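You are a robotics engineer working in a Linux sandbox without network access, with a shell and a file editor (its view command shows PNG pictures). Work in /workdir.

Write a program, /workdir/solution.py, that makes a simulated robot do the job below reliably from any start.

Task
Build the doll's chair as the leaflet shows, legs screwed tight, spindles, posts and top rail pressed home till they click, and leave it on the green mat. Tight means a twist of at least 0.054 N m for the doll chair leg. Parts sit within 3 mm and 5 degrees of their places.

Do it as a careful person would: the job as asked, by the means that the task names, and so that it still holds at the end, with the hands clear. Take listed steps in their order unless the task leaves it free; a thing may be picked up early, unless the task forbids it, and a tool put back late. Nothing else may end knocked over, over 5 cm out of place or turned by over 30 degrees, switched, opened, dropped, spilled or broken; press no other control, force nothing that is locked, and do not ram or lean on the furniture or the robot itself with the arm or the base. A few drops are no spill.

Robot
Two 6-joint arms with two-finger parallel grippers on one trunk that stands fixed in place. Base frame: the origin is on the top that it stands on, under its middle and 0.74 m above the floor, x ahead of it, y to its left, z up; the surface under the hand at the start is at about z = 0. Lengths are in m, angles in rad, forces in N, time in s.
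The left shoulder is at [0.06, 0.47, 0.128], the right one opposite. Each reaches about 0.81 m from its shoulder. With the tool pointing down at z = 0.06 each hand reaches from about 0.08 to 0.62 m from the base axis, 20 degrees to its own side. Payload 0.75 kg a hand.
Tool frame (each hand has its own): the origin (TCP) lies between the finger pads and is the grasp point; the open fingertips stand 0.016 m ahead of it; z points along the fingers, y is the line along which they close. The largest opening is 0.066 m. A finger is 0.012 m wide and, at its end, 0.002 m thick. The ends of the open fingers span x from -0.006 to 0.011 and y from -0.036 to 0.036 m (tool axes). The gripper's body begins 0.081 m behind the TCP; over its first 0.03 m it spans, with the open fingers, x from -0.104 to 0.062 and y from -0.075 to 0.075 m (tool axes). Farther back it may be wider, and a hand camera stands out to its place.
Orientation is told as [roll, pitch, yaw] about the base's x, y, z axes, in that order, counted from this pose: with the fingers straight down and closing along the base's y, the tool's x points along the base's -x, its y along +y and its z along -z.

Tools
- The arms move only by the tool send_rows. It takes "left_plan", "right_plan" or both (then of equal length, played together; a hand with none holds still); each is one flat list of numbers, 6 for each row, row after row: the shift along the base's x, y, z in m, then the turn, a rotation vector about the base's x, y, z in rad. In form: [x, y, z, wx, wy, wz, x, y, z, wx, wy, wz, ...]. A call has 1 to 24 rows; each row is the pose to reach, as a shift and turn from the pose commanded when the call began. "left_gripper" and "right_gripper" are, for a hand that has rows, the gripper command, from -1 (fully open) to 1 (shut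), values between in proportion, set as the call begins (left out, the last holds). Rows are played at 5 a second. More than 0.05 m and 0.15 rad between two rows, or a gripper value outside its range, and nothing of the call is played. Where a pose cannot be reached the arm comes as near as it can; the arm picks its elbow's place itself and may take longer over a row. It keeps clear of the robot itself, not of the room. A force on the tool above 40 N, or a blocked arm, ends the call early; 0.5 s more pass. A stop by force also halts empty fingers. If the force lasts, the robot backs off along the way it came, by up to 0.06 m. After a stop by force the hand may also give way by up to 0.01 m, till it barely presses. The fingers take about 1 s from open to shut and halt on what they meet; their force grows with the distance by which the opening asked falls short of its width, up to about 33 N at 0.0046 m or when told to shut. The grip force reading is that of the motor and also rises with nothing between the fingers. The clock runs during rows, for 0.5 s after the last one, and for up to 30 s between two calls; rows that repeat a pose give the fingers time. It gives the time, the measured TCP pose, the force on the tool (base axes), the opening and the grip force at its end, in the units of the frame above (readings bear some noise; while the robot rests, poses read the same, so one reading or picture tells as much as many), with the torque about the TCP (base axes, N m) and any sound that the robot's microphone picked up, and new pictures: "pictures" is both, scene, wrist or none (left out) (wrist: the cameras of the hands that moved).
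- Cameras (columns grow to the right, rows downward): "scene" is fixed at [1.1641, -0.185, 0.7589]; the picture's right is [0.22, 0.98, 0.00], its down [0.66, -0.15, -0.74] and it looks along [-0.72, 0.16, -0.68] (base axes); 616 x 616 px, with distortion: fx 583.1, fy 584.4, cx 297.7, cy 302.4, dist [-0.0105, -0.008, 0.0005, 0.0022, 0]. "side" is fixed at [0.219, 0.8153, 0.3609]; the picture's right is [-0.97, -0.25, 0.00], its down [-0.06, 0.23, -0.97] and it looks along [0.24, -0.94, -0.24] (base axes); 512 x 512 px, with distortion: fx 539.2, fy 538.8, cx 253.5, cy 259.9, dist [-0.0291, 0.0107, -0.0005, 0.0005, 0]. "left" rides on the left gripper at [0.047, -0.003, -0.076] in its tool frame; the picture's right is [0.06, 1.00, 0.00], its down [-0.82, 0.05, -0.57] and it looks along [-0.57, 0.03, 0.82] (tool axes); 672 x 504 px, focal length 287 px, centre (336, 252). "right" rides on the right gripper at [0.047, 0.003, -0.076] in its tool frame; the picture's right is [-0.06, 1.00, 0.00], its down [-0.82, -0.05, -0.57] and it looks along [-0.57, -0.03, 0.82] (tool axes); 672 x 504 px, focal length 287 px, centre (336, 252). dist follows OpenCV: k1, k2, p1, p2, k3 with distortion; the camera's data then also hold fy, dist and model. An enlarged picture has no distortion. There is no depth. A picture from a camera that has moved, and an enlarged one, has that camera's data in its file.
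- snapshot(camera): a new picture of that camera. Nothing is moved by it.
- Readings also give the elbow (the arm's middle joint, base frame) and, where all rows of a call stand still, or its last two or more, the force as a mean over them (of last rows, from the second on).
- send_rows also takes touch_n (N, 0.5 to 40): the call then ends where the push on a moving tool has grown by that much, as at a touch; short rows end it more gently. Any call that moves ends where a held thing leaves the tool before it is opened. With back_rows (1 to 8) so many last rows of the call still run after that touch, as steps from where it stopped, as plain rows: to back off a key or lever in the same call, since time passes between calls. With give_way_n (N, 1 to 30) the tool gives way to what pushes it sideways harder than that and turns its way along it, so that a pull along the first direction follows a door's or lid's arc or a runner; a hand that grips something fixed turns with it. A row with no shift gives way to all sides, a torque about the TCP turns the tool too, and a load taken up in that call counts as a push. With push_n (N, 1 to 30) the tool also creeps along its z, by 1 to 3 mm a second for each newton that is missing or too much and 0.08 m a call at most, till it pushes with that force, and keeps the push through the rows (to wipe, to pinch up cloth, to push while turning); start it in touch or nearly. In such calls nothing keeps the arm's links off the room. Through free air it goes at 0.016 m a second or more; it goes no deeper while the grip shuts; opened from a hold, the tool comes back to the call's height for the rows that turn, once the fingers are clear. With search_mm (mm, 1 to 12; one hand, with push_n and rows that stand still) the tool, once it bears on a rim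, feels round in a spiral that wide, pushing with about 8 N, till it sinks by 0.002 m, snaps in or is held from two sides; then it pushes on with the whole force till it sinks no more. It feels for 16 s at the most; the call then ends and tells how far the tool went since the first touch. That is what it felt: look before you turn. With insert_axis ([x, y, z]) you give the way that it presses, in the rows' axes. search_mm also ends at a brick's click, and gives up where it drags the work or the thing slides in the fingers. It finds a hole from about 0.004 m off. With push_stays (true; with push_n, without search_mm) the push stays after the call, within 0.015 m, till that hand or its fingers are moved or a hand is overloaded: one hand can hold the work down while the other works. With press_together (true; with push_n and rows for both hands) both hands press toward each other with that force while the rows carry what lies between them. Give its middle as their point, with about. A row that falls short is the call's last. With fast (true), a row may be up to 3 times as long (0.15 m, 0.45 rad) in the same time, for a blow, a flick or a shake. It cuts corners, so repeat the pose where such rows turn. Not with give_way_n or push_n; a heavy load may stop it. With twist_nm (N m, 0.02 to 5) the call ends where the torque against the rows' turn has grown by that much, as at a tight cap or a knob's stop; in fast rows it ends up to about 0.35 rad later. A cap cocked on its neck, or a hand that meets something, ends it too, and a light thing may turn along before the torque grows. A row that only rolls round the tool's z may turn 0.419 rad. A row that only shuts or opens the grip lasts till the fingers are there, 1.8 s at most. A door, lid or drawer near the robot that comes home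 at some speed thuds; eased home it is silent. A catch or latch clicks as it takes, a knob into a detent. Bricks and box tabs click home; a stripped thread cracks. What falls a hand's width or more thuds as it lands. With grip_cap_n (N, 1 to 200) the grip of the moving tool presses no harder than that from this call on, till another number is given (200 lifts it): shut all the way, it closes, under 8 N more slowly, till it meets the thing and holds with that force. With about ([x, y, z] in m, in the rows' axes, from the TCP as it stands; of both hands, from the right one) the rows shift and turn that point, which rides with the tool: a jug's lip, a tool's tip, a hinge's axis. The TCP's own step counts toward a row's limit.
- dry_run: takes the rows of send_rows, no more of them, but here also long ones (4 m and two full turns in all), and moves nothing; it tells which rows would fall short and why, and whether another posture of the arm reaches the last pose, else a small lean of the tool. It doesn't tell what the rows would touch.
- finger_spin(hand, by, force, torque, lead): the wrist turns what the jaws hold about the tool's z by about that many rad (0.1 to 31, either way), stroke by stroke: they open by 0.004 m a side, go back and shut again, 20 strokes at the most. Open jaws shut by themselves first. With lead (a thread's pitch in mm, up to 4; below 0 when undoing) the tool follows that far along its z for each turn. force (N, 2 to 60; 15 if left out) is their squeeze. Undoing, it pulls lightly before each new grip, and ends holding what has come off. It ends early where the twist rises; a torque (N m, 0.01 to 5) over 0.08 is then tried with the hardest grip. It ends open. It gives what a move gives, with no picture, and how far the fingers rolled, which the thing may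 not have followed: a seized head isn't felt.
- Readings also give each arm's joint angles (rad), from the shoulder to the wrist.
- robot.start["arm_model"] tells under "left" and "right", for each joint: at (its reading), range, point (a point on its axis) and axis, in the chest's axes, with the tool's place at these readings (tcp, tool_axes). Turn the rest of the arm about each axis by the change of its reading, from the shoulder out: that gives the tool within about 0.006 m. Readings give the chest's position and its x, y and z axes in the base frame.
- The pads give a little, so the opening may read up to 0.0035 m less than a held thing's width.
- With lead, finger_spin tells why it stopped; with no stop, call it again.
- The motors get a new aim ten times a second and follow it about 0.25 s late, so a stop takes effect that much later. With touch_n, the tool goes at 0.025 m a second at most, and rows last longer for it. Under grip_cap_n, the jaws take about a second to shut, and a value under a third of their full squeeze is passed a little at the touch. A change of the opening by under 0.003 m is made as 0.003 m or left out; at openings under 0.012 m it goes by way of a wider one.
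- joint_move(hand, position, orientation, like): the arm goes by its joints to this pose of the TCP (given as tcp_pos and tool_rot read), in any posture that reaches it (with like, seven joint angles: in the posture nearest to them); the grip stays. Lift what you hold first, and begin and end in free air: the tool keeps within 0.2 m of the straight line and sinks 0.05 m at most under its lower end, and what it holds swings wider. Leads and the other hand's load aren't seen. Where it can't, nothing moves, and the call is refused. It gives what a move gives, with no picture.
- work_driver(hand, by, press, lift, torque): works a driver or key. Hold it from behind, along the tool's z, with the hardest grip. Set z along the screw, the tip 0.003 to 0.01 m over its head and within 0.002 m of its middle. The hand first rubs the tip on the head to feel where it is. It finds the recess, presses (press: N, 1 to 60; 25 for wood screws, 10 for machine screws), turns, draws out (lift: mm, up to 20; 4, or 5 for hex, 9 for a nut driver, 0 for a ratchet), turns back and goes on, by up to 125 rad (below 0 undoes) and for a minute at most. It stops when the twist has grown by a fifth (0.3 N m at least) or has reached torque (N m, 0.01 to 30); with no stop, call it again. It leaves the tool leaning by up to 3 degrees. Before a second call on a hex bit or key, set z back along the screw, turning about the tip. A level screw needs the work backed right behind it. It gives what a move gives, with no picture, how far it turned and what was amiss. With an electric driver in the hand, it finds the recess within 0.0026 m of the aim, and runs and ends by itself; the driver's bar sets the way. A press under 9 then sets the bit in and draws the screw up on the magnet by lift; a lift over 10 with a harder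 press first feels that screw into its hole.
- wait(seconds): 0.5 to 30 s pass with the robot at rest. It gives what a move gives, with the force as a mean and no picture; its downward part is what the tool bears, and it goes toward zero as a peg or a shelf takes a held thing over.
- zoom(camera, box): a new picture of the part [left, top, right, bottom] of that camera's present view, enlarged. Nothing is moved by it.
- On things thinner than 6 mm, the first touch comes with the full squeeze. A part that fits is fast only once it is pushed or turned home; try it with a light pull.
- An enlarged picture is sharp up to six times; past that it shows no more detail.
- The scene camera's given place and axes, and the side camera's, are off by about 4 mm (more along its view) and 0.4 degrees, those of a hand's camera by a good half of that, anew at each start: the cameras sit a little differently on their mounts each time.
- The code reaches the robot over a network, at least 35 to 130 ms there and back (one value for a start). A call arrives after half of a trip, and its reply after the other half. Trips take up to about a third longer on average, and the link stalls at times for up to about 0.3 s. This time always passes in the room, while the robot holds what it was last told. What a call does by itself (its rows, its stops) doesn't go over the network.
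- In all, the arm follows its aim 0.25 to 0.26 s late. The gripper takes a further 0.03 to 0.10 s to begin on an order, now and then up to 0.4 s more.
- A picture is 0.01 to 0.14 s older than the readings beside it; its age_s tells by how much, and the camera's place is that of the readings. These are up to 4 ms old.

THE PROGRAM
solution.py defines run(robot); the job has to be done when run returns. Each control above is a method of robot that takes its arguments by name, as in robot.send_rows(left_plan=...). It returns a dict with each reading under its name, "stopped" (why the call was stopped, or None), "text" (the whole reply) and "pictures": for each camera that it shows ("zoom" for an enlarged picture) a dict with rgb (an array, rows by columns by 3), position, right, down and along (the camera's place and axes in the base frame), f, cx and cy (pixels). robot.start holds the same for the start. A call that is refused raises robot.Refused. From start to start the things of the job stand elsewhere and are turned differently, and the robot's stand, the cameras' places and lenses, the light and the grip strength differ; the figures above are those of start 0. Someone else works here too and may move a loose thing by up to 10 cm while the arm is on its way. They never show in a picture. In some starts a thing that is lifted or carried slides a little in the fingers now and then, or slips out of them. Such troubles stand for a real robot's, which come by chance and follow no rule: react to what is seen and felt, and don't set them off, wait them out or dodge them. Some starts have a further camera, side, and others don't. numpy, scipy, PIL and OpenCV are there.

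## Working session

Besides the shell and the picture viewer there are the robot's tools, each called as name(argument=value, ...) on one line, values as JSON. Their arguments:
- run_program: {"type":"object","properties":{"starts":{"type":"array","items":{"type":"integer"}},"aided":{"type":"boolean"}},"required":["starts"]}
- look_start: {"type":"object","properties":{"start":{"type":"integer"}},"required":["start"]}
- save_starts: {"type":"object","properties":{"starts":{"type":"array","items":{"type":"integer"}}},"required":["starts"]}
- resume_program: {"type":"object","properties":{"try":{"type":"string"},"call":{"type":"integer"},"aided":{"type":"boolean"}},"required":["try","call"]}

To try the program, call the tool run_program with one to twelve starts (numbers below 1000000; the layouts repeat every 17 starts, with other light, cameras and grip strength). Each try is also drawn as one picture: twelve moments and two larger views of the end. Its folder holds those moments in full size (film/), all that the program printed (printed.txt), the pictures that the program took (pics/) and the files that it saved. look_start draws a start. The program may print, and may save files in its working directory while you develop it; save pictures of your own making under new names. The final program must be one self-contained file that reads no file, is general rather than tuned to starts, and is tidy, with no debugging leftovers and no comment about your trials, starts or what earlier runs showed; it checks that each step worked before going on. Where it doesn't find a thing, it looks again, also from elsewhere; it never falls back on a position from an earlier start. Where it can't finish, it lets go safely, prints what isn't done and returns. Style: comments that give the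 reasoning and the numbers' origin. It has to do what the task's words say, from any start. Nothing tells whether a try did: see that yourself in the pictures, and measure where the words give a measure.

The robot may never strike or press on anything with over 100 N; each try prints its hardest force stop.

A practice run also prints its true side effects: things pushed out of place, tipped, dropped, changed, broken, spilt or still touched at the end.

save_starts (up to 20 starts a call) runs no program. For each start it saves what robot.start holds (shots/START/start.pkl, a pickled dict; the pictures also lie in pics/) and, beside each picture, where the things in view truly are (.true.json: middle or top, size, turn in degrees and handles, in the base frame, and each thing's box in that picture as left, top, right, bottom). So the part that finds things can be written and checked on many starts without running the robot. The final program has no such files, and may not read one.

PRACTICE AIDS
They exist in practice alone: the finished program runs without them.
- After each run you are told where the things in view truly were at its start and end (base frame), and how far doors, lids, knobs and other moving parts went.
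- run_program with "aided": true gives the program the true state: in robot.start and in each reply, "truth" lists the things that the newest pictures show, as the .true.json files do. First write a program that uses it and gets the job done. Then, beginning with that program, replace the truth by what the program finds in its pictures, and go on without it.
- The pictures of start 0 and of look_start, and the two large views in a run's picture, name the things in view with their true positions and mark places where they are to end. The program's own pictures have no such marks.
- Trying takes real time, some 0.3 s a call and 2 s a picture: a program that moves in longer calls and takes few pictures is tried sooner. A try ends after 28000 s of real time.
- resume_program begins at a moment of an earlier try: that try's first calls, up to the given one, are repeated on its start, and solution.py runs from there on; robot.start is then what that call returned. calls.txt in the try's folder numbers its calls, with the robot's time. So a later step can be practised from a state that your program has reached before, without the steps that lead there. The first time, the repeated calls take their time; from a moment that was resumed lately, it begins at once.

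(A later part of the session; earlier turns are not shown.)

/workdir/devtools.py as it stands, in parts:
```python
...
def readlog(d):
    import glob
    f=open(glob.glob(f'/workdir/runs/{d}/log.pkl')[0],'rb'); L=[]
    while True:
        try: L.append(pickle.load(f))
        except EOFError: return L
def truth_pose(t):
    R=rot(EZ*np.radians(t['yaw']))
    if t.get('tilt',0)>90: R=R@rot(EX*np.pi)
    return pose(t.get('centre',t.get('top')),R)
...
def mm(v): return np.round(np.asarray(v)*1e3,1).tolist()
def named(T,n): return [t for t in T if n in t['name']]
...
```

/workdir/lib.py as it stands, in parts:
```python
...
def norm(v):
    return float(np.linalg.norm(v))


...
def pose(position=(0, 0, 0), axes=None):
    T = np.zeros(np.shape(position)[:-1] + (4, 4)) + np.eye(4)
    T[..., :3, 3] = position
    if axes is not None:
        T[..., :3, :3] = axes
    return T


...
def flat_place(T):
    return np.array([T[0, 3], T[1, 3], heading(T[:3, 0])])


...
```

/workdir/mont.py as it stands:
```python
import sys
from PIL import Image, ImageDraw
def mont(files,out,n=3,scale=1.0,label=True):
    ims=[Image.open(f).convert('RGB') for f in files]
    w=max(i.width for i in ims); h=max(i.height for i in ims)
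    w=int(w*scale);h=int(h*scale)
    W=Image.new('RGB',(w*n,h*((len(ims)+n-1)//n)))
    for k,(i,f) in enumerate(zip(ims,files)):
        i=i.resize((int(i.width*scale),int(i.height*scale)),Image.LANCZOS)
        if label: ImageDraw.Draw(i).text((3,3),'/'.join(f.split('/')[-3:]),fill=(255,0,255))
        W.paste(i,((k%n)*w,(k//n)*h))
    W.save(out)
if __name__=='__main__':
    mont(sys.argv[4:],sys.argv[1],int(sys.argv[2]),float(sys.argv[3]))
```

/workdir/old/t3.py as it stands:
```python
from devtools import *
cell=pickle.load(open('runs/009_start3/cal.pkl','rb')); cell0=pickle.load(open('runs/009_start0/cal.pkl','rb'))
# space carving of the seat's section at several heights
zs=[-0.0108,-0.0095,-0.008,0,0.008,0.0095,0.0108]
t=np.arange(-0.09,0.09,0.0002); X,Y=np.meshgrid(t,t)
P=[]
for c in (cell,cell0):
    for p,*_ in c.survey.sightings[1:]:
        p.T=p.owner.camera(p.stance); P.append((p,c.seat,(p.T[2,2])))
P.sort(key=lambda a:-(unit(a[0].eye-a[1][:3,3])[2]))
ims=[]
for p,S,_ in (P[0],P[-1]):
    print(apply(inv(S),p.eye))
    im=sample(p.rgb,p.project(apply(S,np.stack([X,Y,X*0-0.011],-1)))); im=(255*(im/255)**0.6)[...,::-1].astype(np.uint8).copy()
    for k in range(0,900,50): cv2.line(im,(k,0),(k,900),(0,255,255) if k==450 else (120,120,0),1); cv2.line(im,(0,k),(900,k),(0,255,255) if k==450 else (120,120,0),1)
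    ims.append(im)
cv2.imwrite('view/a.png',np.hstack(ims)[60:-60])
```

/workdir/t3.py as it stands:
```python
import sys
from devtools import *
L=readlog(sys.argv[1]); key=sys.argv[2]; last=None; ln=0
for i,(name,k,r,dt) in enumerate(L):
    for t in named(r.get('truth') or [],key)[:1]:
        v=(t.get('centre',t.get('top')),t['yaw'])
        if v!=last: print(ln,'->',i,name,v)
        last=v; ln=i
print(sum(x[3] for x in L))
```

```bash
cd /workdir && sed -n 365,475p runs/036_start27/notes.txt | cut -c1-260; ls runs/036_start27/*.jpg | tail -40
```

```text
   >> 1177 send_rows ['heard: snap']
[1177 1654s] push 27 [1.2, 0.2, 5.6, -14.7, -9.7, 6.1] [-2.9  1.8 16.2]
[1180 1656s] pressed 0.5 5.6 1 ([0.491, 0.002, 0.205], 176.0, 0, [0.143, 0.267])
[1182 1659s] == fitting the top rail
[1183 1659s] restage right 0.0 0.72 [438.1, -290.7, 2748.0]
[1187 1667s] pick rail [1.0, -0.4, 1.1, 0.7, 6.5, 3.4] [0.75 0.72]
[1195 1678s] held [-1.6, -1.3, -0.5, -5.3, 1.0, -2.5] [0.67 0.64]
[1203 1695s] confirm rail [1.8, -6.8, 2.9] [0.3]
[1204 1695s] seek rail scene [450.6, -297.9, 2812.6] [0.48]
[1207 1701s] seek rail right [381.3, -388.3, 2021.8] [0.49]
[1208 1701s] confirm rail [-16.1, 4.5, -16.9] [0.08]
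[1208 1701s] !! TROUBLE no grip on the rail ['fit_rail:2035', 'fetch:1660']
[1211 1701s] == getting clear
[1225 1718s] confirm rail [-16.3, 3.8, -8.0] [0.07]
[1226 1718s] seek rail scene [450.7, -297.8, 2811.9] [0.48]
[1229 1728s] seek rail right [302.5, -479.2, -1879.8] [0.45]
[1234 1745s] seek rail left [447.8, -280.4, 2779.7] [0.51]
[1235 1745s] confirm rail [1.5, -17.1, 7.5] [0.34]
[1235 1745s] == fitting the top rail
[1235 1745s] fetch rail 0.5
[1239 1754s] pick rail [-4.7, -9.6, -1.4, 30.2, 13.4, -70.2] [0.1  0.26]
[1239 1754s] !! TROUBLE the rail is not where it was ['fit_rail:2035', 'fetch:1662', 'pick:1450']
[1242 1754s] == getting clear
[1257 1772s] confirm rail [1.6, -17.1, 7.3] [0.33]
[1258 1772s] seek rail scene [450.8, -297.8, 2814.4] [0.47]
[1261 1779s] seek rail right [450.8, -299.5, 2904.9] [0.5]
[1262 1779s] confirm rail [3.8, 0.3, -65.0] [0.29]
[1262 1779s] == fitting the top rail
[1262 1779s] fetch rail 0.3
[1266 1788s] pick rail [5.0, -0.1, 0.7, 45.0, -81.6, -22.4] [0.23 0.3 ]
[1266 1788s] !! TROUBLE the rail is not where it was ['fit_rail:2035', 'fetch:1662', 'pick:1450']
[1269 1788s] == getting clear
   >> 1274 send_rows ['the right upper arm leant on something, up to 7 N']
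   >> 1275 joint_move ['the right upper arm leant on something, up to 7 N']
   >> 1276 send_rows ['the right upper arm leant on something, up to 7 N']
   >> 1277 send_rows ['the right upper arm leant on something, up to 7 N']
[1284 1807s] confirm rail [4.0, 0.2, -64.5] [0.29]
[1285 1807s] seek rail scene [450.7, -297.9, 2813.0] [0.48]
[1288 1814s] seek rail right [450.7, -288.9, 2986.6] [0.41]
[1292 1826s] seek rail left [474.9, -297.3, 2923.3] [0.5]
[1293 1826s] confirm rail [-15.5, -5.9, 11.6] [0.31]
[1293 1826s] == fitting the top rail
[1293 1826s] restage right 0.0 0.74 [628.3, -430.7, -553.4]
[1297 1836s] pick rail [-5.9, -3.5, 6.7, 207.5, -152.3, 93.3] [0.51 0.48]
[1305 1854s] held [0.5, -0.4, -0.4, -22.2, 14.1, 17.9] [0.77 0.4 ]
[1313 1868s] confirm rail [0.9, 1.0, -36.6] [0.4]
[1314 1868s] seek rail scene [644.9, -443.2, -788.9] [0.55]
[1315 1868s] confirm rail [0.8, 0.5, 24.9] [0.44]
[1315 1868s] fetch rail 0.6
[1318 1872s] pick rail [1.8, 2.1, 3.6, -111.3, 28.8, 51.9] [0.47 0.51]
[1331 1900s] work [0.2, 0.0, 0.0, 0.0, 0.0, 0.1] 0.72 0
[1331 1900s] discs 0 [0.0, 0.0, 0.0]
[1332 1900s] held [2.7, 1.2, -0.5, 7.1, -24.8, 67.7] [0.74 0.47 0.48]
[1340 1911s] push 3 [1.4, 1.8, -5.8, -8.0, 8.1, -4.8] [ 0.  -0.6  2.6]
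[1341 1912s] push 6 [3.5, 3.4, -6.2, 5.0, 2.3, 1.3] [-4.  -5.1 -0.1]
[1342 1912s] push 9 [2.8, 2.1, -5.7, 4.1, -5.0, -0.2] [-4.8 -6.9  2.4]
[1344 1914s] enter [0.5, -1.3] [-1.7, -0.2, 1.3]
[1347 1916s] work [-0.2, -0.0, 0.0, 0.0, 0.0, -0.4] 0.65 0
[1347 1916s] discs 0 [0.0, 0.0, 0.0]
[1348 1916s] held [-2.0, -1.7, -0.2, -7.0, -3.9, 31.7] [0.85 0.6  0.1 ]
[1359 1930s] push 3 [-0.2, -0.8, -4.9, -8.4, 10.6, -10.0] [3.  3.7 1.7]
[1360 1931s] push 6 [1.7, 2.5, -4.4, 4.9, -3.9, 0.2] [-1.  -3.7 -0.8]
[1361 1932s] push 9 [2.0, 2.3, -2.5, 7.2, -7.0, 1.3] [1.8 2.8 5.3]
[1363 1934s] enter [0.4, -0.3] [-0.5, -0.1, 0.3]
[1366 1936s] work [-0.3, -0.2, 0.0, 0.0, 0.0, 9.8] 0.66 0
[1366 1936s] discs 0 [0.0, 0.0, 0.0]
[1367 1936s] held [-0.1, 0.4, -0.2, 19.1, -29.1, -3.1] [0.85 0.54 0.34]
[1380 1952s] push 3 [1.6, 1.1, -5.2, -3.4, 8.0, -6.9] [2.3 4.  1.6]
[1381 1952s] push 6 [2.4, 2.0, -4.6, 0.8, 2.3, -7.6] [-0.2  0.   0.9]
[1382 1953s] push 9 [2.9, 3.4, -3.4, 8.5, -10.5, -2.2] [-2.3 -4.1 -0.7]
[1384 1955s] enter [0.5, 0.3] [-0.1, -0.3, -0.3]
[1387 1957s] work [-0.3, 0.1, 0.0, 0.0, 0.0, 4.3] 0.63 0
[1387 1957s] discs 0 [0.0, 0.0, 0.0]
[1388 1957s] held [0.1, -0.0, -0.3, 25.6, -15.4, 2.7] [0.88 0.58 0.34]
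[1388 1957s] !! TROUBLE the rail does not go into its hole ['fit_rail:2037', 'enter:1525']
[1391 1957s] == getting clear
[1404 1978s] == fitting the top rail
[1409 1991s] work [0.3, 0.0, 0.0, 0.0, 0.0, 0.8] 0.66 0
[1409 1991s] discs 0 [0.0, 0.0, 0.0]
[1410 1991s] held [0.4, -0.1, 0.2, 6.4, 7.9, 1.9] [0.86 0.68 0.36]
[1418 2002s] push 3 [1.0, 1.1, -5.5, -9.3, 9.3, -3.9] [5.2 7.3 4.3]
[1419 2003s] push 6 [2.7, 3.9, -5.2, 3.4, -0.9, 0.1] [-3.1 -2.9 -1.3]
[1420 2004s] push 9 [2.4, 3.6, -4.9, 6.4, -4.9, 0.5] [-5.7 -6.8 -0.9]
[1422 2006s] enter [0.3, 0.5] [-0.3, -1.5, -0.5]
[1425 2008s] work [-0.4, -0.1, 0.0, 0.0, 0.0, 5.6] 0.62 0
[1425 2008s] discs 0 [0.0, 0.0, 0.0]
[1426 2008s] held [0.0, -0.0, -0.4, 25.1, -21.6, 2.1] [0.88 0.67 0.34]
[1439 2024s] push 3 [0.5, 0.7, -4.7, -1.6, 5.1, -5.1] [-1.1 -3.  -0.6]
[1440 2025s] push 6 [0.6, 0.9, -4.7, -1.6, 5.1, -5.1] [ 0.5 -0.2  2.7]
[1441 2026s] push 9 [1.6, 1.8, -3.7, 2.7, -2.8, -1.9] [-3.4 -3.3  1.6]
[1443 2027s] enter [0.4, -0.4] [-0.7, -0.3, 0.4]
[1446 2029s] work [-0.1, 0.1, 0.0, 0.0, 0.0, -3.8] 0.65 0
[1446 2029s] discs 0 [0.0, 0.0, 0.0]
[1447 2029s] held [0.5, 0.3, -0.5, 29.0, -43.2, 2.4] [0.88 0.67 0.36]
[1461 2047s] push 3 [0.8, 2.4, -5.2, -6.7, 9.7, -2.9] [2.  0.4 0.2]
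[1462 2048s] push 6 [2.4, 3.9, -5.9, 1.8, -1.3, 0.1] [-6.7 -9.  -3.4]
[1463 2048s] push 9 [1.2, 2.3, -4.3, 11.0, -8.1, 1.2] [-5.8 -7.7 -0.9]
[1465 2050s] enter [0.5, 2.1] [0.5, 0.3, -2.1]
[1468 2053s] work [0.0, 0.2, 0.0, 0.0, 0.0, -3.4] 0.68 0
[1468 2053s] discs 0 [0.0, 0.0, 0.0]
[1469 2053s] held [-0.4, -0.2, -0.6, 39.6, -41.2, 8.9] [0.87 0.68 0.25]
[1469 2053s] !! TROUBLE the rail does not go into its hole ['fit_rail:2037', 'enter:1525']
[1472 2053s] == getting clear
[1484 2071s] == fitting the top rail
[1484 2071s] !! TROUBLE no room for the hand with the rail ['fit_rail:2036', 'offer:1475', 'bring:1468']
[1487 2071s] == getting clear
[1499 2082s] == fitting the top rail
[1499 2082s] !! TROUBLE no room for the hand with the rail ['fit_rail:2036', 'offer:1475', 'bring:1468']
runs/036_start27/k0847_inspect.jpg
runs/036_start27/k0857_inspect.jpg
runs/036_start27/k0890_pick.jpg
runs/036_start27/k0905_inspect.jpg
runs/036_start27/k0919_inspect.jpg
runs/036_start27/k0953_pick.jpg
runs/036_start27/k0966_inspect.jpg
runs/036_start27/k0978_inspect.jpg
runs/036_start27/k1012_pick.jpg
runs/036_start27/k1027_inspect.jpg
runs/036_start27/k1042_inspect.jpg
runs/036_start27/k1072_trouble.jpg
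runs/036_start27/k1120_pick.jpg
runs/036_start27/k1131_inspect.jpg
runs/036_start27/k1150_inspect.jpg
runs/036_start27/k1187_pick.jpg
runs/036_start27/k1207_seek.jpg
runs/036_start27/k1211_trouble.jpg
runs/036_start27/k1234_seek.jpg
runs/036_start27/k1239_pick.jpg
runs/036_start27/k1242_trouble.jpg
runs/036_start27/k1261_seek.jpg
runs/036_start27/k1266_pick.jpg
runs/036_start27/k1269_trouble.jpg
runs/036_start27/k1292_seek.jpg
runs/036_start27/k1297_pick.jpg
runs/036_start27/k1314_seek.jpg
runs/036_start27/k1318_pick.jpg
runs/036_start27/k1332_inspect.jpg
runs/036_start27/k1348_inspect.jpg
runs/036_start27/k1367_inspect.jpg
runs/036_start27/k1388_inspect.jpg
runs/036_start27/k1391_trouble.jpg
runs/036_start27/k1410_inspect.jpg
runs/036_start27/k1426_inspect.jpg
runs/036_start27/k1447_inspect.jpg
runs/036_start27/k1469_inspect.jpg
runs/036_start27/k1472_trouble.jpg
runs/036_start27/k1487_trouble.jpg
runs/036_start27/k1502_trouble.jpg
```

```bash
cd /workdir && rm -f view/a.png && R=runs/036_start27 && python3 mont.py view/a.png 1 0.8 $R/k1187_pick.jpg $R/k1207_seek.jpg $R/k1211_trouble.jpg $R/k1239_pick.jpg && python3 t3.py 036_start27 rail | tail -30
```

```text
1442 -> 1443 send_rows ([0.438, -0.038, 0.281], 45.0)
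1443 -> 1444 send_rows ([0.439, -0.038, 0.301], 46.0)
1444 -> 1445 zoom ([0.439, -0.037, 0.301], 46.0)
1447 -> 1448 send_rows ([0.437, -0.039, 0.289], 45.0)
1448 -> 1449 send_rows ([0.439, -0.037, 0.284], 45.0)
1449 -> 1450 send_rows ([0.437, -0.039, 0.283], 45.0)
1450 -> 1451 send_rows ([0.438, -0.037, 0.284], 45.0)
1451 -> 1452 send_rows ([0.438, -0.039, 0.288], 45.0)
1452 -> 1453 send_rows ([0.438, -0.039, 0.283], 45.0)
1453 -> 1454 send_rows ([0.438, -0.038, 0.282], 45.0)
1454 -> 1455 send_rows ([0.438, -0.037, 0.282], 45.0)
1455 -> 1456 send_rows ([0.438, -0.037, 0.286], 45.0)
1456 -> 1457 send_rows ([0.438, -0.038, 0.282], 45.0)
1457 -> 1458 send_rows ([0.438, -0.038, 0.283], 45.0)
1458 -> 1459 send_rows ([0.439, -0.038, 0.283], 45.0)
1459 -> 1460 send_rows ([0.438, -0.039, 0.281], 45.0)
1460 -> 1461 send_rows ([0.437, -0.041, 0.281], 45.0)
1461 -> 1462 send_rows ([0.436, -0.042, 0.282], 45.0)
1462 -> 1463 send_rows ([0.437, -0.04, 0.28], 45.0)
1463 -> 1464 send_rows ([0.438, -0.038, 0.278], 45.0)
1464 -> 1465 send_rows ([0.439, -0.038, 0.279], 46.0)
1465 -> 1466 send_rows ([0.44, -0.037, 0.299], 45.0)
1468 -> 1469 zoom ([0.44, -0.037, 0.298], 45.0)
1472 -> 1473 joint_move ([0.44, -0.038, 0.298], 45.0)
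1474 -> 1475 send_rows ([0.44, -0.037, 0.298], 45.0)
1478 -> 1479 send_rows ([0.42, -0.485, 0.295], 7.0)
1487 -> 1488 send_rows ([0.419, -0.484, 0.336], 6.0)
1493 -> 1494 send_rows ([0.419, -0.482, 0.29], 7.0)
1498 -> 1499 zoom ([0.419, -0.482, 0.291], 7.0)
3287.0295264720917
```

View /workdir/view/a.png

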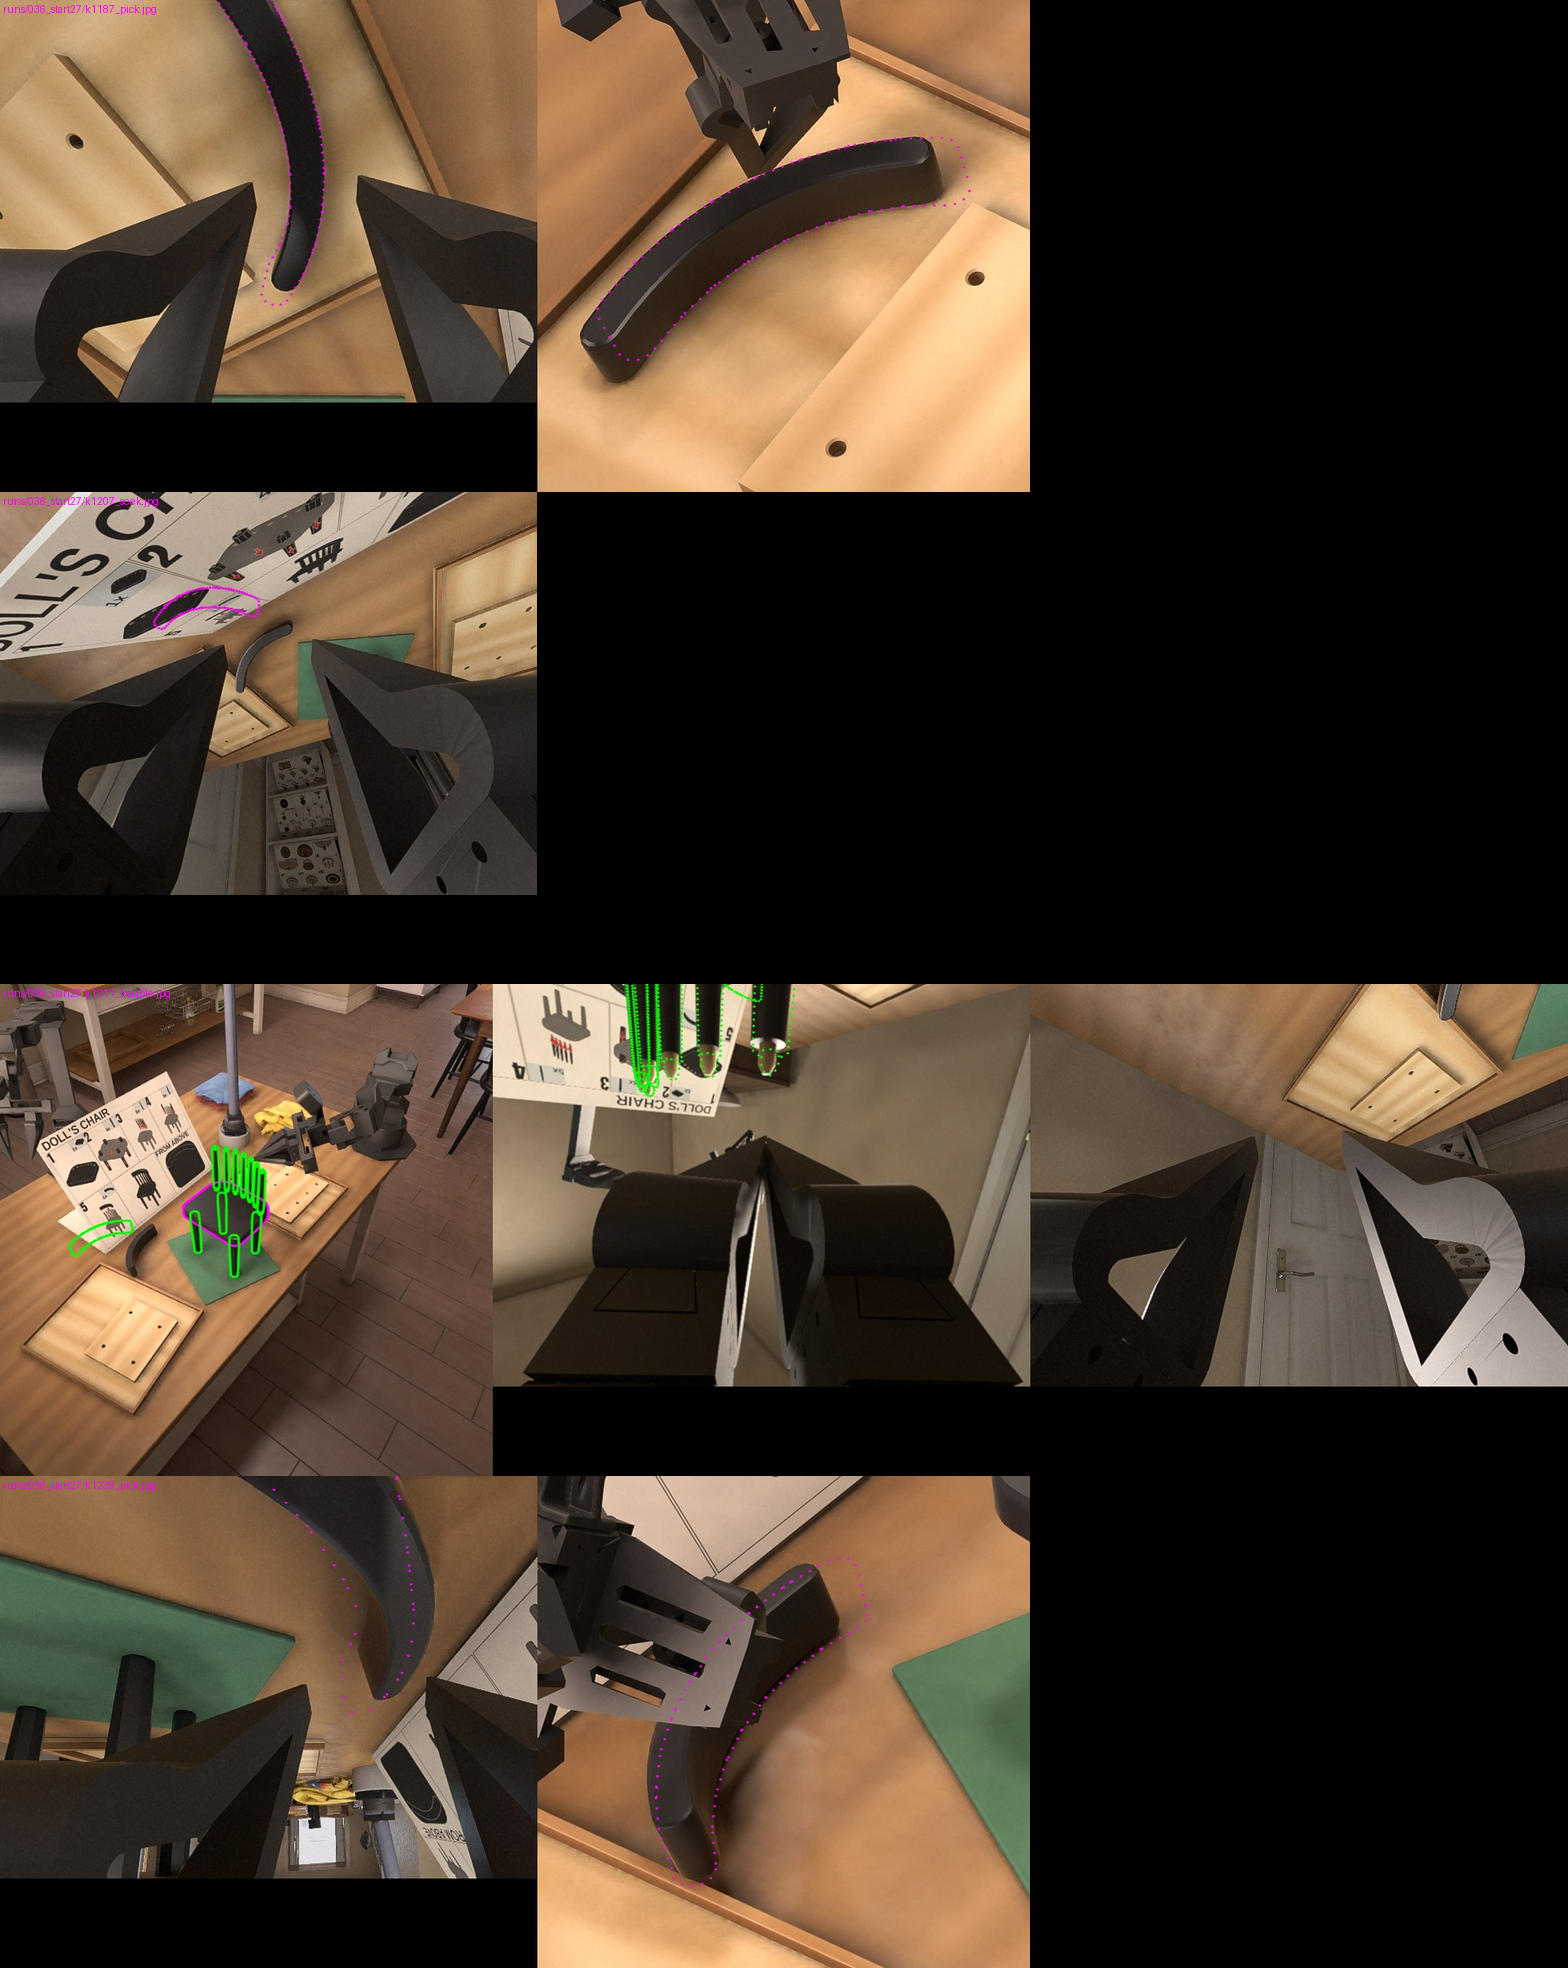

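```bash
cd /workdir && python3 - <<'E'
from devtools import *
L=readlog('036_start27'); last=None
for i,(name,k,r,dt) in enumerate(L):
    for t in named(r.get('truth') or [],'rail')[:1]:
        v=(t['centre'],t['yaw'],t.get('tilt'),t['size'])
        if v!=last and i<1335: print(i,name,v, mm(flat_place(truth_pose(t)@pose([0,0.0115,0]))))
        last=v
E
grep -n "rail" runs/036_start27/notes.txt | head -8; grep -h "confirm rail\|seek rail\|pick rail" runs/03[56]_*/notes.txt | head -70
```

```text
0 start ([0.632, -0.381, 0.021], 122.0, 0, [0.159, 0.04, 0.03]) [622.2, -387.1, 2129.3]
79 send_rows ([0.633, -0.381, 0.021], 122.0, 0, [0.159, 0.04, 0.03]) [623.2, -387.1, 2129.3]
80 send_rows ([0.602, -0.389, 0.023], 122.0, 1, [0.159, 0.04, 0.03]) [592.2, -395.1, 2129.3]
82 send_rows ([0.602, -0.389, 0.021], 122.0, 0, [0.159, 0.04, 0.03]) [592.2, -395.1, 2129.3]
1191 send_rows ([0.601, -0.39, 0.021], 122.0, 0, [0.159, 0.04, 0.03]) [591.2, -396.1, 2129.3]
1192 send_rows ([0.599, -0.39, 0.054], 122.0, 0, [0.159, 0.04, 0.03]) [589.2, -396.1, 2129.3]
1193 send_rows ([0.455, -0.284, 0.05], 163.0, 0, [0.159, 0.04, 0.03]) [451.6, -295.0, 2844.9]
1196 send_rows ([0.453, -0.284, 0.022], 163.0, 5, [0.159, 0.04, 0.03]) [449.6, -295.0, 2844.9]
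1197 send_rows ([0.454, -0.284, 0.022], 163.0, 5, [0.159, 0.04, 0.03]) [450.6, -295.0, 2844.9]
1198 send_rows ([0.455, -0.284, 0.022], 163.0, 5, [0.159, 0.04, 0.03]) [451.6, -295.0, 2844.9]
1199 send_rows ([0.454, -0.286, 0.021], 162.0, 15, [0.159, 0.04, 0.03]) [450.4, -296.9, 2827.4]
1300 send_rows ([0.454, -0.286, 0.021], 163.0, 16, [0.159, 0.04, 0.03]) [450.6, -297.0, 2844.9]
1301 send_rows ([0.455, -0.286, 0.058], 163.0, 16, [0.159, 0.04, 0.03]) [451.6, -297.0, 2844.9]
1302 send_rows ([0.565, -0.347, 0.098], 52.0, 18, [0.159, 0.04, 0.03]) [555.9, -339.9, 907.6]
1303 send_rows ([0.64, -0.452, 0.054], -41.0, 1, [0.159, 0.04, 0.03]) [647.5, -443.3, -715.6]
1306 send_rows ([0.64, -0.453, 0.032], -42.0, 1, [0.159, 0.04, 0.03]) [647.7, -444.5, -733.0]
1307 send_rows ([0.638, -0.453, 0.027], -41.0, 2, [0.159, 0.04, 0.03]) [645.5, -444.3, -715.6]
1308 send_rows ([0.638, -0.452, 0.026], -42.0, 3, [0.159, 0.04, 0.03]) [645.7, -443.5, -733.0]
1309 send_rows ([0.639, -0.452, 0.026], -42.0, 3, [0.159, 0.04, 0.03]) [646.7, -443.5, -733.0]
1310 send_rows ([0.64, -0.451, 0.025], -42.0, 8, [0.159, 0.04, 0.03]) [647.7, -442.5, -733.0]
1323 send_rows ([0.641, -0.452, 0.025], -36.0, 8, [0.159, 0.04, 0.03]) [647.8, -442.7, -628.3]
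1324 send_rows ([0.641, -0.453, 0.059], -36.0, 8, [0.159, 0.04, 0.03]) [647.8, -443.7, -628.3]
1325 send_rows ([0.642, -0.453, 0.061], -36.0, 8, [0.159, 0.04, 0.03]) [648.8, -443.7, -628.3]
1326 send_rows ([0.642, -0.453, 0.062], -36.0, 8, [0.159, 0.04, 0.03]) [648.8, -443.7, -628.3]
1327 send_rows ([0.446, -0.054, 0.455], 46.0, 23, [0.159, 0.04, 0.03]) [437.7, -46.0, 802.9]
1328 send_rows ([0.444, -0.036, 0.315], 50.0, 1, [0.159, 0.04, 0.03]) [435.2, -28.6, 872.7]
1329 send_rows ([0.442, -0.036, 0.314], 50.0, 1, [0.159, 0.04, 0.03]) [433.2, -28.6, 872.7]
1333 send_rows ([0.437, -0.04, 0.288], 46.0, 1, [0.159, 0.04, 0.03]) [428.7, -32.0, 802.9]
1334 send_rows ([0.438, -0.038, 0.29], 46.0, 0, [0.159, 0.04, 0.03]) [429.7, -30.0, 802.9]
7:[12 18s] seek rail scene [617.1, -381.9, 2061.7] [0.89]
12:[71 146s] confirm rail [9.6, 5.3, -10.8] [0.87]
368:[1182 1659s] == fitting the top rail
370:[1187 1667s] pick rail [1.0, -0.4, 1.1, 0.7, 6.5, 3.4] [0.75 0.72]
372:[1203 1695s] confirm rail [1.8, -6.8, 2.9] [0.3]
373:[1204 1695s] seek rail scene [450.6, -297.9, 2812.6] [0.48]
374:[1207 1701s] seek rail right [381.3, -388.3, 2021.8] [0.49]
375:[1208 1701s] confirm rail [-16.1, 4.5, -16.9] [0.08]
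[12 16s] seek rail scene [589.5, -355.8, 2428.0] [0.9]
[71 155s] confirm rail [10.9, 2.7, -4.4] [0.86]
[1065 1602s] pick rail [5.5, 1.6, 6.8, 2.2, 1.7, -0.1] [0.7  0.77]
[1084 1638s] pick rail [0.7, 0.5, 1.2, 17.1, -9.8, -4.5] [0.66 0.72]
[12 16s] seek rail scene [592.3, -404.4, 2460.5] [0.85]
[1099 1620s] pick rail [0.5, 0.3, 0.7, 1.9, 2.2, -1.8] [0.71 0.67]
[1115 1654s] confirm rail [2.5, -2.6, -9.7] [0.78]
[1119 1660s] pick rail [1.7, -0.0, 1.6, 3.0, 6.5, -2.7] [0.47 0.74]
[12 14s] seek rail scene [592.4, -345.8, 2603.9] [0.79]
[72 146s] confirm rail [3.9, -0.5, -0.2] [0.76]
[1086 1548s] pick rail [7.9, 1.3, 6.7, 2.5, 0.9, 6.7] [0.67 0.7 ]
[1107 1583s] pick rail [0.8, 0.1, 0.8, 5.0, -6.0, 2.2] [0.61 0.65]
[12 16s] seek rail scene [601.4, -377.0, 2479.5] [0.77]
[70 154s] confirm rail [6.9, -0.5, -7.0] [0.75]
[1314 1821s] pick rail [0.5, 0.3, 0.8, 2.1, 0.3, -3.2] [0.71 0.61]
[1328 1847s] confirm rail [0.9, -0.2, 3.7] [0.59]
[1331 1850s] pick rail [0.3, -0.0, 0.3, 7.4, -5.1, 2.1] [0.66 0.54]
[12 15s] seek rail scene [579.5, -293.5, -433.3] [0.86]
[74 154s] confirm rail [4.4, -1.0, -10.2] [0.83]
[1133 1563s] pick rail [4.5, 0.6, 6.6, 6.1, 2.1, 1.6] [0.55 0.63]
[12 16s] seek rail scene [629.2, -390.7, 2391.0] [0.91]
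[71 155s] confirm rail [9.0, 3.6, 11.7] [0.91]
[1124 1643s] pick rail [0.8, 0.3, 1.2, -4.0, 3.7, -0.0] [0.73 0.6 ]
[1141 1673s] pick rail [0.8, 0.3, 1.2, 0.8, 1.6, -0.5] [0.62 0.62]
[12 17s] seek rail scene [582.3, -351.9, 2448.6] [0.87]
[73 155s] confirm rail [4.8, -0.2, 2.7] [0.78]
[1157 1639s] pick rail [3.7, 0.5, 6.1, 8.9, -3.6, 3.9] [0.82 0.6 ]
[1175 1672s] pick rail [0.7, -0.0, 1.1, 7.1, -1.7, -2.7] [0.54 0.66]
[12 16s] seek rail scene [588.2, -355.8, 2435.3] [0.92]
[70 151s] confirm rail [9.6, 3.0, 0.9] [0.89]
[1207 1700s] pick rail [-0.2, -0.3, -0.5, 5.7, 4.0, -2.2] [0.75 0.69]
[1229 1737s] pick rail [0.5, -0.0, 0.5, 3.6, -0.0, -1.6] [0.53 0.71]
[12 16s] seek rail scene [567.9, -322.2, 2381.8] [0.85]
[1140 1604s] pick rail [4.3, -4.1, 0.3, -1.7, 0.5, 52.9] [0.63 0.67]
[12 18s] seek rail scene [617.1, -381.9, 2061.7] [0.89]
[71 146s] confirm rail [9.6, 5.3, -10.8] [0.87]
[1187 1667s] pick rail [1.0, -0.4, 1.1, 0.7, 6.5, 3.4] [0.75 0.72]
[1203 1695s] confirm rail [1.8, -6.8, 2.9] [0.3]
[1204 1695s] seek rail scene [450.6, -297.9, 2812.6] [0.48]
[1207 1701s] seek rail right [381.3, -388.3, 2021.8] [0.49]
[1208 1701s] confirm rail [-16.1, 4.5, -16.9] [0.08]
[1225 1718s] confirm rail [-16.3, 3.8, -8.0] [0.07]
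[1226 1718s] seek rail scene [450.7, -297.8, 2811.9] [0.48]
[1229 1728s] seek rail right [302.5, -479.2, -1879.8] [0.45]
[1234 1745s] seek rail left [447.8, -280.4, 2779.7] [0.51]
[1235 1745s] confirm rail [1.5, -17.1, 7.5] [0.34]
[1239 1754s] pick rail [-4.7, -9.6, -1.4, 30.2, 13.4, -70.2] [0.1  0.26]
[1257 1772s] confirm rail [1.6, -17.1, 7.3] [0.33]
[1258 1772s] seek rail scene [450.8, -297.8, 2814.4] [0.47]
[1261 1779s] seek rail right [450.8, -299.5, 2904.9] [0.5]
[1262 1779s] confirm rail [3.8, 0.3, -65.0] [0.29]
[1266 1788s] pick rail [5.0, -0.1, 0.7, 45.0, -81.6, -22.4] [0.23 0.3 ]
[1284 1807s] confirm rail [4.0, 0.2, -64.5] [0.29]
[1285 1807s] seek rail scene [450.7, -297.9, 2813.0] [0.48]
[1288 1814s] seek rail right [450.7, -288.9, 2986.6] [0.41]
[1292 1826s] seek rail left [474.9, -297.3, 2923.3] [0.5]
[1293 1826s] confirm rail [-15.5, -5.9, 11.6] [0.31]
[1297 1836s] pick rail [-5.9, -3.5, 6.7, 207.5, -152.3, 93.3] [0.51 0.48]
[1313 1868s] confirm rail [0.9, 1.0, -36.6] [0.4]
[1314 1868s] seek rail scene [644.9, -443.2, -788.9] [0.55]
[1315 1868s] confirm rail [0.8, 0.5, 24.9] [0.44]
[1318 1872s] pick rail [1.8, 2.1, 3.6, -111.3, 28.8, 51.9] [0.47 0.51]
[12 16s] seek rail scene [565.3, -321.6, 1884.7] [0.7]
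[1083 1600s] pick rail [7.2, 2.8, 7.1, 9.8, -0.9, -12.0] [0.55 0.81]
[12 16s] seek rail scene [565.3, -324.0, 2347.3] [0.89]
[72 153s] confirm rail [-2.1, 3.5, -41.8] [0.93]
[1106 1545s] pick rail [6.5, 3.4, 6.9, 6.0, -1.7, 0.0] [0.66 0.87]
[1127 1579s] pick rail [0.4, 0.5, 0.6, 17.1, -1.8, -8.5] [0.64 0.7 ]
[12 17s] seek rail scene [607.9, -363.8, 2498.0] [0.89]
[75 166s] confirm rail [5.1, -0.4, -2.7] [0.87]
```

```bash
cd /workdir && sed -n 44,66p runs/036_start2/notes.txt | cut -c1-200; echo ------; sed -n 345,412p runs/036_start14/notes.txt | cut -c1-200; echo; python3 - <<'E'
import glob,re,numpy as np
for f in sorted(glob.glob('runs/03[56]_*/notes.txt')):
    out=[]
    for l in open(f):
        m=re.match(r'\[(\d+) \d+s\] (held|aloft|work|pick \w+|confirm \w+) (\[.*?\])',l)
        if m:
            v=np.array(eval(m.group(3))); 
            if np.linalg.norm(v[:2 if 'confirm' in m.group(2) else 3])>5 and int(m.group(1))>76: out.append((m.group(1),m.group(2),v[:3].tolist()))
        if 'seek' in l and int(l[1:].split()[0])>14: out.append(l.strip()[:70])
    print(f.split('/')[1],out[:12])
E
```

```text
[225 356s] discs 6 [0.2, 0.2, -0.6]
[226 356s] fetch leg 0.96
[229 362s] pick leg [0.1, 0.4, -2.8, 1.1, -2.8, 3.1] [0.72 0.58]
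[238 379s] work [0.0, -0.3, 0.0, -0.0, 0.0, 1.8] 0.67 0
[238 379s] discs 5 [-0.2, -0.2, -1.6]
[239 379s] held [3.7, 1.7, 2.6, 19.2, -21.0, -4.3] [0.76 0.71 0.19]
[245 388s] enter [0.4, 4.2] [1.0, 0.4, -4.2]
[247 388s] work [0.1, 0.2, 0.0, -0.0, 0.0, 0.9] 0.68 0
[247 388s] discs 2 [-0.3, 0.1, -0.3]
[248 388s] held [1.7, -1.2, -0.2, -13.8, -24.9, -2.3] [0.72 0.64 0.23]
[248 388s] entered [-1.8, 2.5, -4.4]
[251 390s] work [-3.2, 0.7, 0.0, 0.0, -0.0, 55.8] 0.18 0.8
[251 390s] !! TROUBLE the seat is not where it was ['fit_leg:1826', 'enter:1524', 'inspect:1497']
[254 390s] == getting clear
[263 412s] confirm seat [5.4, -23.0, 74.2] [0.2]
[264 412s] seek seat scene [382.0, -103.7, -2492.6] [0.84]
[269 412s] == fitting a leg
[273 423s] work [-0.5, -0.1, 0.0, 0.0, -0.0, -2.0] 0.61 0
[273 423s] discs 5 [0.1, 0.1, 1.3]
[274 423s] held [-5.1, -22.5, -1.6, -207.0, 34.2, 16.8] [0.15 0.23 0.28]
[274 423s] held [-10.6, -37.2, 0.6, -366.2, 79.6, -126.6] [0.64 0.53 0.29]
[283 438s] enter [0.2, 4.6] [-1.1, 1.9, -4.6]
[285 438s] work [-0.2, -0.2, 0.0, -0.0, 0.0, -4.0] 0.64 0
------
[1117 1544s] push 9 [1.9, -0.9, 0.3, -13.6, 2.1, 2.8] [-5.7  3.4  1.4]
[1118 1545s] push 12 [1.6, -0.7, 0.4, -9.4, 9.7, 4.1] [ 5.9 -2.8  9.8]
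[1119 1546s] push 15 [1.4, -0.4, 0.4, -3.9, 3.8, 4.3] [-8.   4.5  6.4]
[1120 1547s] push 18 [1.2, -0.4, 0.5, -5.3, -1.2, 2.4] [-2.3  1.2 10.5]
[1121 1547s] push 21 [-1.2, -0.9, 1.6, -5.3, -1.2, -0.6] [-5.7  3.  12.8]
[1122 1548s] push 24 [-2.9, -1.8, 3.7, -4.6, 5.2, -3.7] [ 5.1 -3.  18.3]
   >> 1123 send_rows ['heard: snap']
[1123 1549s] push 27 [-2.5, -2.2, 5.4, -7.1, 11.0, -1.0] [ 7.3 -4.  22.2]
[1126 1551s] pressed 0.5 5.4 1 ([0.446, 0.016, 0.205], 153.0, 2, [0.143, 0.268])
[1128 1555s] == fitting the top rail
[1129 1555s] fetch rail 0.58
[1133 1563s] pick rail [4.5, 0.6, 6.6, 6.1, 2.1, 1.6] [0.55 0.63]
[1142 1581s] work [-0.2, -0.4, 0.0, 0.0, 0.0, -1.9] 0.67 0
[1142 1581s] discs 0 [0.0, 0.0, 0.0]
[1143 1581s] held [2.0, -0.2, 0.7, 8.4, -8.9, 53.6] [0.73 0.65 0.52]
[1151 1592s] push 3 [-0.5, 1.3, -5.8, -9.0, 10.0, -2.2] [4.1 9.  7.7]
[1152 1593s] push 6 [1.1, 3.2, -6.2, 2.5, -5.5, 2.4] [-3.1 -5.8 -1.3]
[1153 1594s] push 9 [0.8, 2.9, -5.8, 1.2, -6.2, 5.0] [-1.8 -4.4  5.5]
[1155 1595s] enter [0.2, -0.2] [0.3, -1.3, 0.2]
[1158 1597s] work [-0.1, -0.2, 0.0, 0.0, 0.0, 3.1] 0.73 0
[1158 1597s] discs 0 [0.0, 0.0, 0.0]
[1159 1597s] held [-0.1, 0.2, -0.6, 3.9, -21.2, 5.7] [0.76 0.7  0.49]
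[1168 1608s] push 3 [1.5, 1.9, -5.8, -5.2, 3.5, -0.5] [-0.5  0.6  0.8]
[1169 1609s] push 6 [2.3, 2.9, -6.0, -0.7, -2.1, -1.2] [-2.6 -3.5 -1.1]
[1170 1610s] push 9 [2.3, 2.9, -5.9, 3.6, -5.5, -0.3] [-4.  -7.9 -0.1]
[1172 1612s] enter [0.4, -1.3] [-0.6, -1.8, 1.3]
[1175 1614s] work [0.2, -0.1, 0.0, 0.0, 0.0, -1.4] 0.68 0
[1175 1614s] discs 0 [0.0, 0.0, 0.0]
[1176 1614s] held [-0.1, -0.1, 0.0, 5.5, -13.5, -0.4] [0.76 0.7  0.5 ]
[1183 1623s] push 3 [1.1, 2.2, -5.5, -6.7, 8.9, -7.7] [0.3 1.  1.5]
[1184 1624s] push 6 [2.4, 2.7, -6.4, -2.9, -5.0, -4.4] [-4.3 -6.4 -1.5]
[1185 1624s] push 9 [1.1, 1.6, -4.5, 5.3, -10.9, 4.5] [-4.3 -6.4  1.5]
[1187 1626s] enter [0.0, 1.3] [-0.3, 0.3, -1.3]
[1190 1628s] work [-0.1, 0.1, 0.0, 0.0, 0.0, -0.7] 0.7 0
[1190 1628s] discs 0 [0.0, 0.0, 0.0]
[1191 1628s] held [0.4, 0.4, -0.9, 18.9, -53.6, 7.1] [0.78 0.75 0.5 ]
[1191 1628s] !! TROUBLE the rail does not go into its hole ['fit_rail:2037', 'enter:1525']
[1194 1628s] == getting clear
[1207 1648s] == fitting the top rail
[1213 1659s] work [0.1, -0.1, 0.0, 0.0, 0.0, -2.0] 0.75 0
[1213 1659s] discs 0 [0.0, 0.0, 0.0]
[1214 1659s] held [-0.2, -0.5, 0.5, 5.0, 3.6, 4.1] [0.81 0.68 0.49]
[1223 1671s] push 3 [0.9, 1.4, -5.7, -9.0, 9.0, -4.5] [-0.8 -2.2 -0.6]
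[1224 1672s] push 6 [2.6, 3.4, -6.6, 0.3, -4.2, 2.2] [-4.8 -7.8 -3.6]
[1225 1673s] push 9 [1.8, 2.4, -6.3, 3.0, -6.3, 0.4] [-4.6 -7.9  1. ]
[1227 1675s] enter [0.4, -0.9] [-1.4, -0.7, 0.9]
[1230 1676s] work [-0.2, -0.0, 0.0, 0.0, 0.0, -1.5] 0.72 0
[1230 1676s] discs 0 [0.0, 0.0, 0.0]
[1231 1676s] held [0.3, 0.2, -0.5, 10.2, -9.1, 3.8] [0.78 0.65 0.51]
[1249 1699s] push 3 [0.9, 0.8, -4.9, -6.8, 10.8, -10.9] [1.6 1.8 2.1]
[1250 1699s] push 6 [1.8, 3.3, -5.3, -0.4, -1.7, 5.1] [-2.5 -7.5 -2.5]
[1251 1700s] push 9 [1.8, 3.0, -4.5, 3.2, -5.4, 6.2] [-2.4 -4.9  2.2]
[1253 1702s] enter [1.1, 5.5] [-0.0, -0.1, -5.5]
[1255 1702s] work [-0.4, -0.0, 0.0, 0.0, 0.0, 8.9] 0.79 0
[1255 1702s] discs 0 [0.0, 0.0, 0.0]
[1256 1702s] held [-0.2, -0.1, 0.2, 7.5, -3.2, 3.9] [0.63 0.49 0.5 ]
[1256 1702s] entered [0.6, -0.2, -5.3]
[1260 1707s] ([0.387, -0.015, 0.274], 34.0, 0, [0.259, 0.289])
[1260 1707s] == pressing the rail home
[1264 1713s] push 3 [0.7, -0.3, -1.1, -0.5, 8.5, -4.6] [0.7 3.  7.1]
[1265 1714s] push 6 [1.3, 0.8, -1.2, 4.8, 4.1, -6.3] [-0.5 -1.1  8.2]
[1266 1714s] push 9 [0.9, 2.0, -0.6, -2.1, -3.4, 3.5] [-0.9 -2.1  9.9]
   >> 1267 send_rows ['heard: snap']
[1267 1715s] push 12 [0.5, 0.7, 0.2, 2.3, -2.6, 1.7] [-1.8 -4.2 12.2]
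[1270 1717s] pressed 0.5 0.2 1 ([0.387, -0.015, 0.273], 34.0, 0, [0.258, 0.288])
[1271 1719s] == the last check
[1275 1727s] work [-0.7, 0.3, 0.0, 0.0, 0.0, -3.6] 0.87 0
[1275 1727s] discs 0 [0.0, 0.0, 0.0]

035_start0 [('371', 'aloft', [-7.3, -13.2, -1.7]), ('509', 'aloft', [-2.4, 8.8, -2.7]), ('672', 'pick spindle', [-4.9, 2.0, -0.9]), ('1065', 'pick rail', [5.5, 1.6, 6.8])]
035_start13 [('671', 'aloft', [-1.8, 5.7, -2.2]), ('1108', 'held', [-4.9, 2.5, 0.3])]
036_start1 [('672', 'confirm post', [5.4, -2.1, 69.0]), ('732', 'confirm spindle', [-4.7, 1.9, 33.0]), ('966', 'pick post', [-5.4, 1.9, -2.6]), ('1027', 'pick post', [-6.0, 2.4, 0.2]), ('1086', 'pick rail', [7.9, 1.3, 6.7])]
036_start12 [('1259', 'pick post', [-4.6, 1.9, -2.6])]
036_start14 [('682', 'aloft', [0.9, 8.8, -2.5]), ('1077', 'pick post', [-4.7, 2.1, -2.8]), ('1133', 'pick rail', [4.5, 0.6, 6.6])]
036_start15 []
036_start16 [('1157', 'pick rail', [3.7, 0.5, 6.1])]
036_start17 []
036_start2 [('263', 'confirm seat', [5.4, -23.0, 74.2]), '[264 412s] seek seat scene [382.0, -103.7, -2492.6] [0.84]', ('274', 'held', [-5.1, -22.5, -1.6]), ('274', 'held', [-10.6, -37.2, 0.6]), ('959', 'pick spindle', [-4.2, 2.7, -2.5]), ('1019', 'pick post', [-4.7, 1.8, -2.4]), ('1140', 'pick rail', [4.3, -4.1, 0.3])]
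036_start27 [('698', 'aloft', [2.4, -4.6, -2.2]), ('1203', 'confirm rail', [1.8, -6.8, 2.9]), '[1204 1695s] seek rail scene [450.6, -297.9, 2812.6] [0.48]', '[1207 1701s] seek rail right [381.3, -388.3, 2021.8] [0.49]', ('1208', 'confirm rail', [-16.1, 4.5, -16.9]), ('1225', 'confirm rail', [-16.3, 3.8, -8.0]), '[1226 1718s] seek rail scene [450.7, -297.8, 2811.9] [0.48]', '[1229 1728s] seek rail right [302.5, -479.2, -1879.8] [0.45]', '[1234 1745s] seek rail left [447.8, -280.4, 2779.7] [0.51]', ('1235', 'confirm rail', [1.5, -17.1, 7.5]), ('1239', 'pick rail', [-4.7, -9.6, -1.4]), ('1257', 'confirm rail', [1.6, -17.1, 7.3])]
036_start5 [('254', 'held', [-0.4, -0.9, -7.5]), ('515', 'aloft', [8.4, 1.9, -4.1]), ('1083', 'pick rail', [7.2, 2.8, 7.1])]
036_start6 [('361', 'aloft', [-1.6, -15.2, -2.5]), ('523', 'aloft', [-1.6, -12.1, -2.3]), ('546', 'aloft', [-7.3, -2.5, -21.7]), ('690', 'aloft', [-3.4, -3.0, -3.2]), ('1106', 'pick rail', [6.5, 3.4, 6.9])]
036_start8 [('564', 'aloft', [-6.1, -5.4, -2.2]), ('587', 'aloft', [0.0, -5.7, -3.4]), ('594', 'work', [-1.0, -5.0, 0.0]), ('738', 'aloft', [-2.3, -5.3, -3.1]), ('1165', 'pick rail', [4.6, 2.1, 6.2])]
```

```bash
cd /workdir && rm -f view/a.png && R=runs/036_start14 && python3 mont.py view/a.png 1 0.85 $R/k1143_inspect.jpg $R/k1159_inspect.jpg $R/k1256_inspect.jpg && python3 t3.py 036_start14 rail | sed -n 8,40p; python3 t3.py 036_start14 seat | tail -5
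```

```text
1144 -> 1145 send_rows ([0.388, -0.015, 0.289], 35.0)
1145 -> 1146 send_rows ([0.388, -0.016, 0.287], 34.0)
1146 -> 1147 send_rows ([0.386, -0.014, 0.283], 34.0)
1147 -> 1148 send_rows ([0.386, -0.015, 0.283], 35.0)
1148 -> 1149 send_rows ([0.387, -0.015, 0.283], 34.0)
1149 -> 1150 send_rows ([0.388, -0.015, 0.282], 35.0)
1150 -> 1151 send_rows ([0.388, -0.016, 0.282], 34.0)
1151 -> 1152 send_rows ([0.386, -0.019, 0.282], 34.0)
1152 -> 1153 send_rows ([0.386, -0.018, 0.282], 34.0)
1153 -> 1154 send_rows ([0.387, -0.017, 0.28], 34.0)
1154 -> 1155 send_rows ([0.388, -0.016, 0.281], 34.0)
1155 -> 1156 send_rows ([0.389, -0.016, 0.302], 34.0)
1159 -> 1160 send_rows ([0.388, -0.014, 0.289], 34.0)
1160 -> 1161 send_rows ([0.388, -0.016, 0.286], 34.0)
1161 -> 1162 send_rows ([0.387, -0.016, 0.289], 34.0)
1162 -> 1163 send_rows ([0.386, -0.016, 0.283], 34.0)
1163 -> 1164 send_rows ([0.388, -0.015, 0.286], 34.0)
1164 -> 1165 send_rows ([0.387, -0.015, 0.282], 34.0)
1165 -> 1166 send_rows ([0.387, -0.016, 0.284], 34.0)
1166 -> 1167 send_rows ([0.386, -0.016, 0.282], 34.0)
1167 -> 1168 send_rows ([0.386, -0.017, 0.282], 34.0)
1168 -> 1169 send_rows ([0.385, -0.019, 0.282], 34.0)
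1170 -> 1171 send_rows ([0.386, -0.017, 0.282], 35.0)
1171 -> 1172 send_rows ([0.387, -0.017, 0.282], 35.0)
1172 -> 1173 send_rows ([0.388, -0.017, 0.302], 34.0)
1176 -> 1177 send_rows ([0.388, -0.015, 0.292], 34.0)
1177 -> 1178 send_rows ([0.388, -0.016, 0.288], 34.0)
1178 -> 1179 send_rows ([0.387, -0.016, 0.286], 34.0)
1179 -> 1180 send_rows ([0.387, -0.016, 0.284], 35.0)
1180 -> 1181 send_rows ([0.388, -0.016, 0.284], 35.0)
1181 -> 1182 send_rows ([0.388, -0.016, 0.282], 35.0)
1182 -> 1183 send_rows ([0.387, -0.018, 0.281], 35.0)
1183 -> 1184 send_rows ([0.385, -0.018, 0.282], 35.0)
1224 -> 1225 send_rows ([0.412, -0.051, 0.141], 34.0)
1249 -> 1250 send_rows ([0.412, -0.052, 0.141], 34.0)
1251 -> 1252 send_rows ([0.411, -0.052, 0.141], 34.0)
1252 -> 1253 send_rows ([0.411, -0.051, 0.141], 34.0)
2821.5905084609985
```

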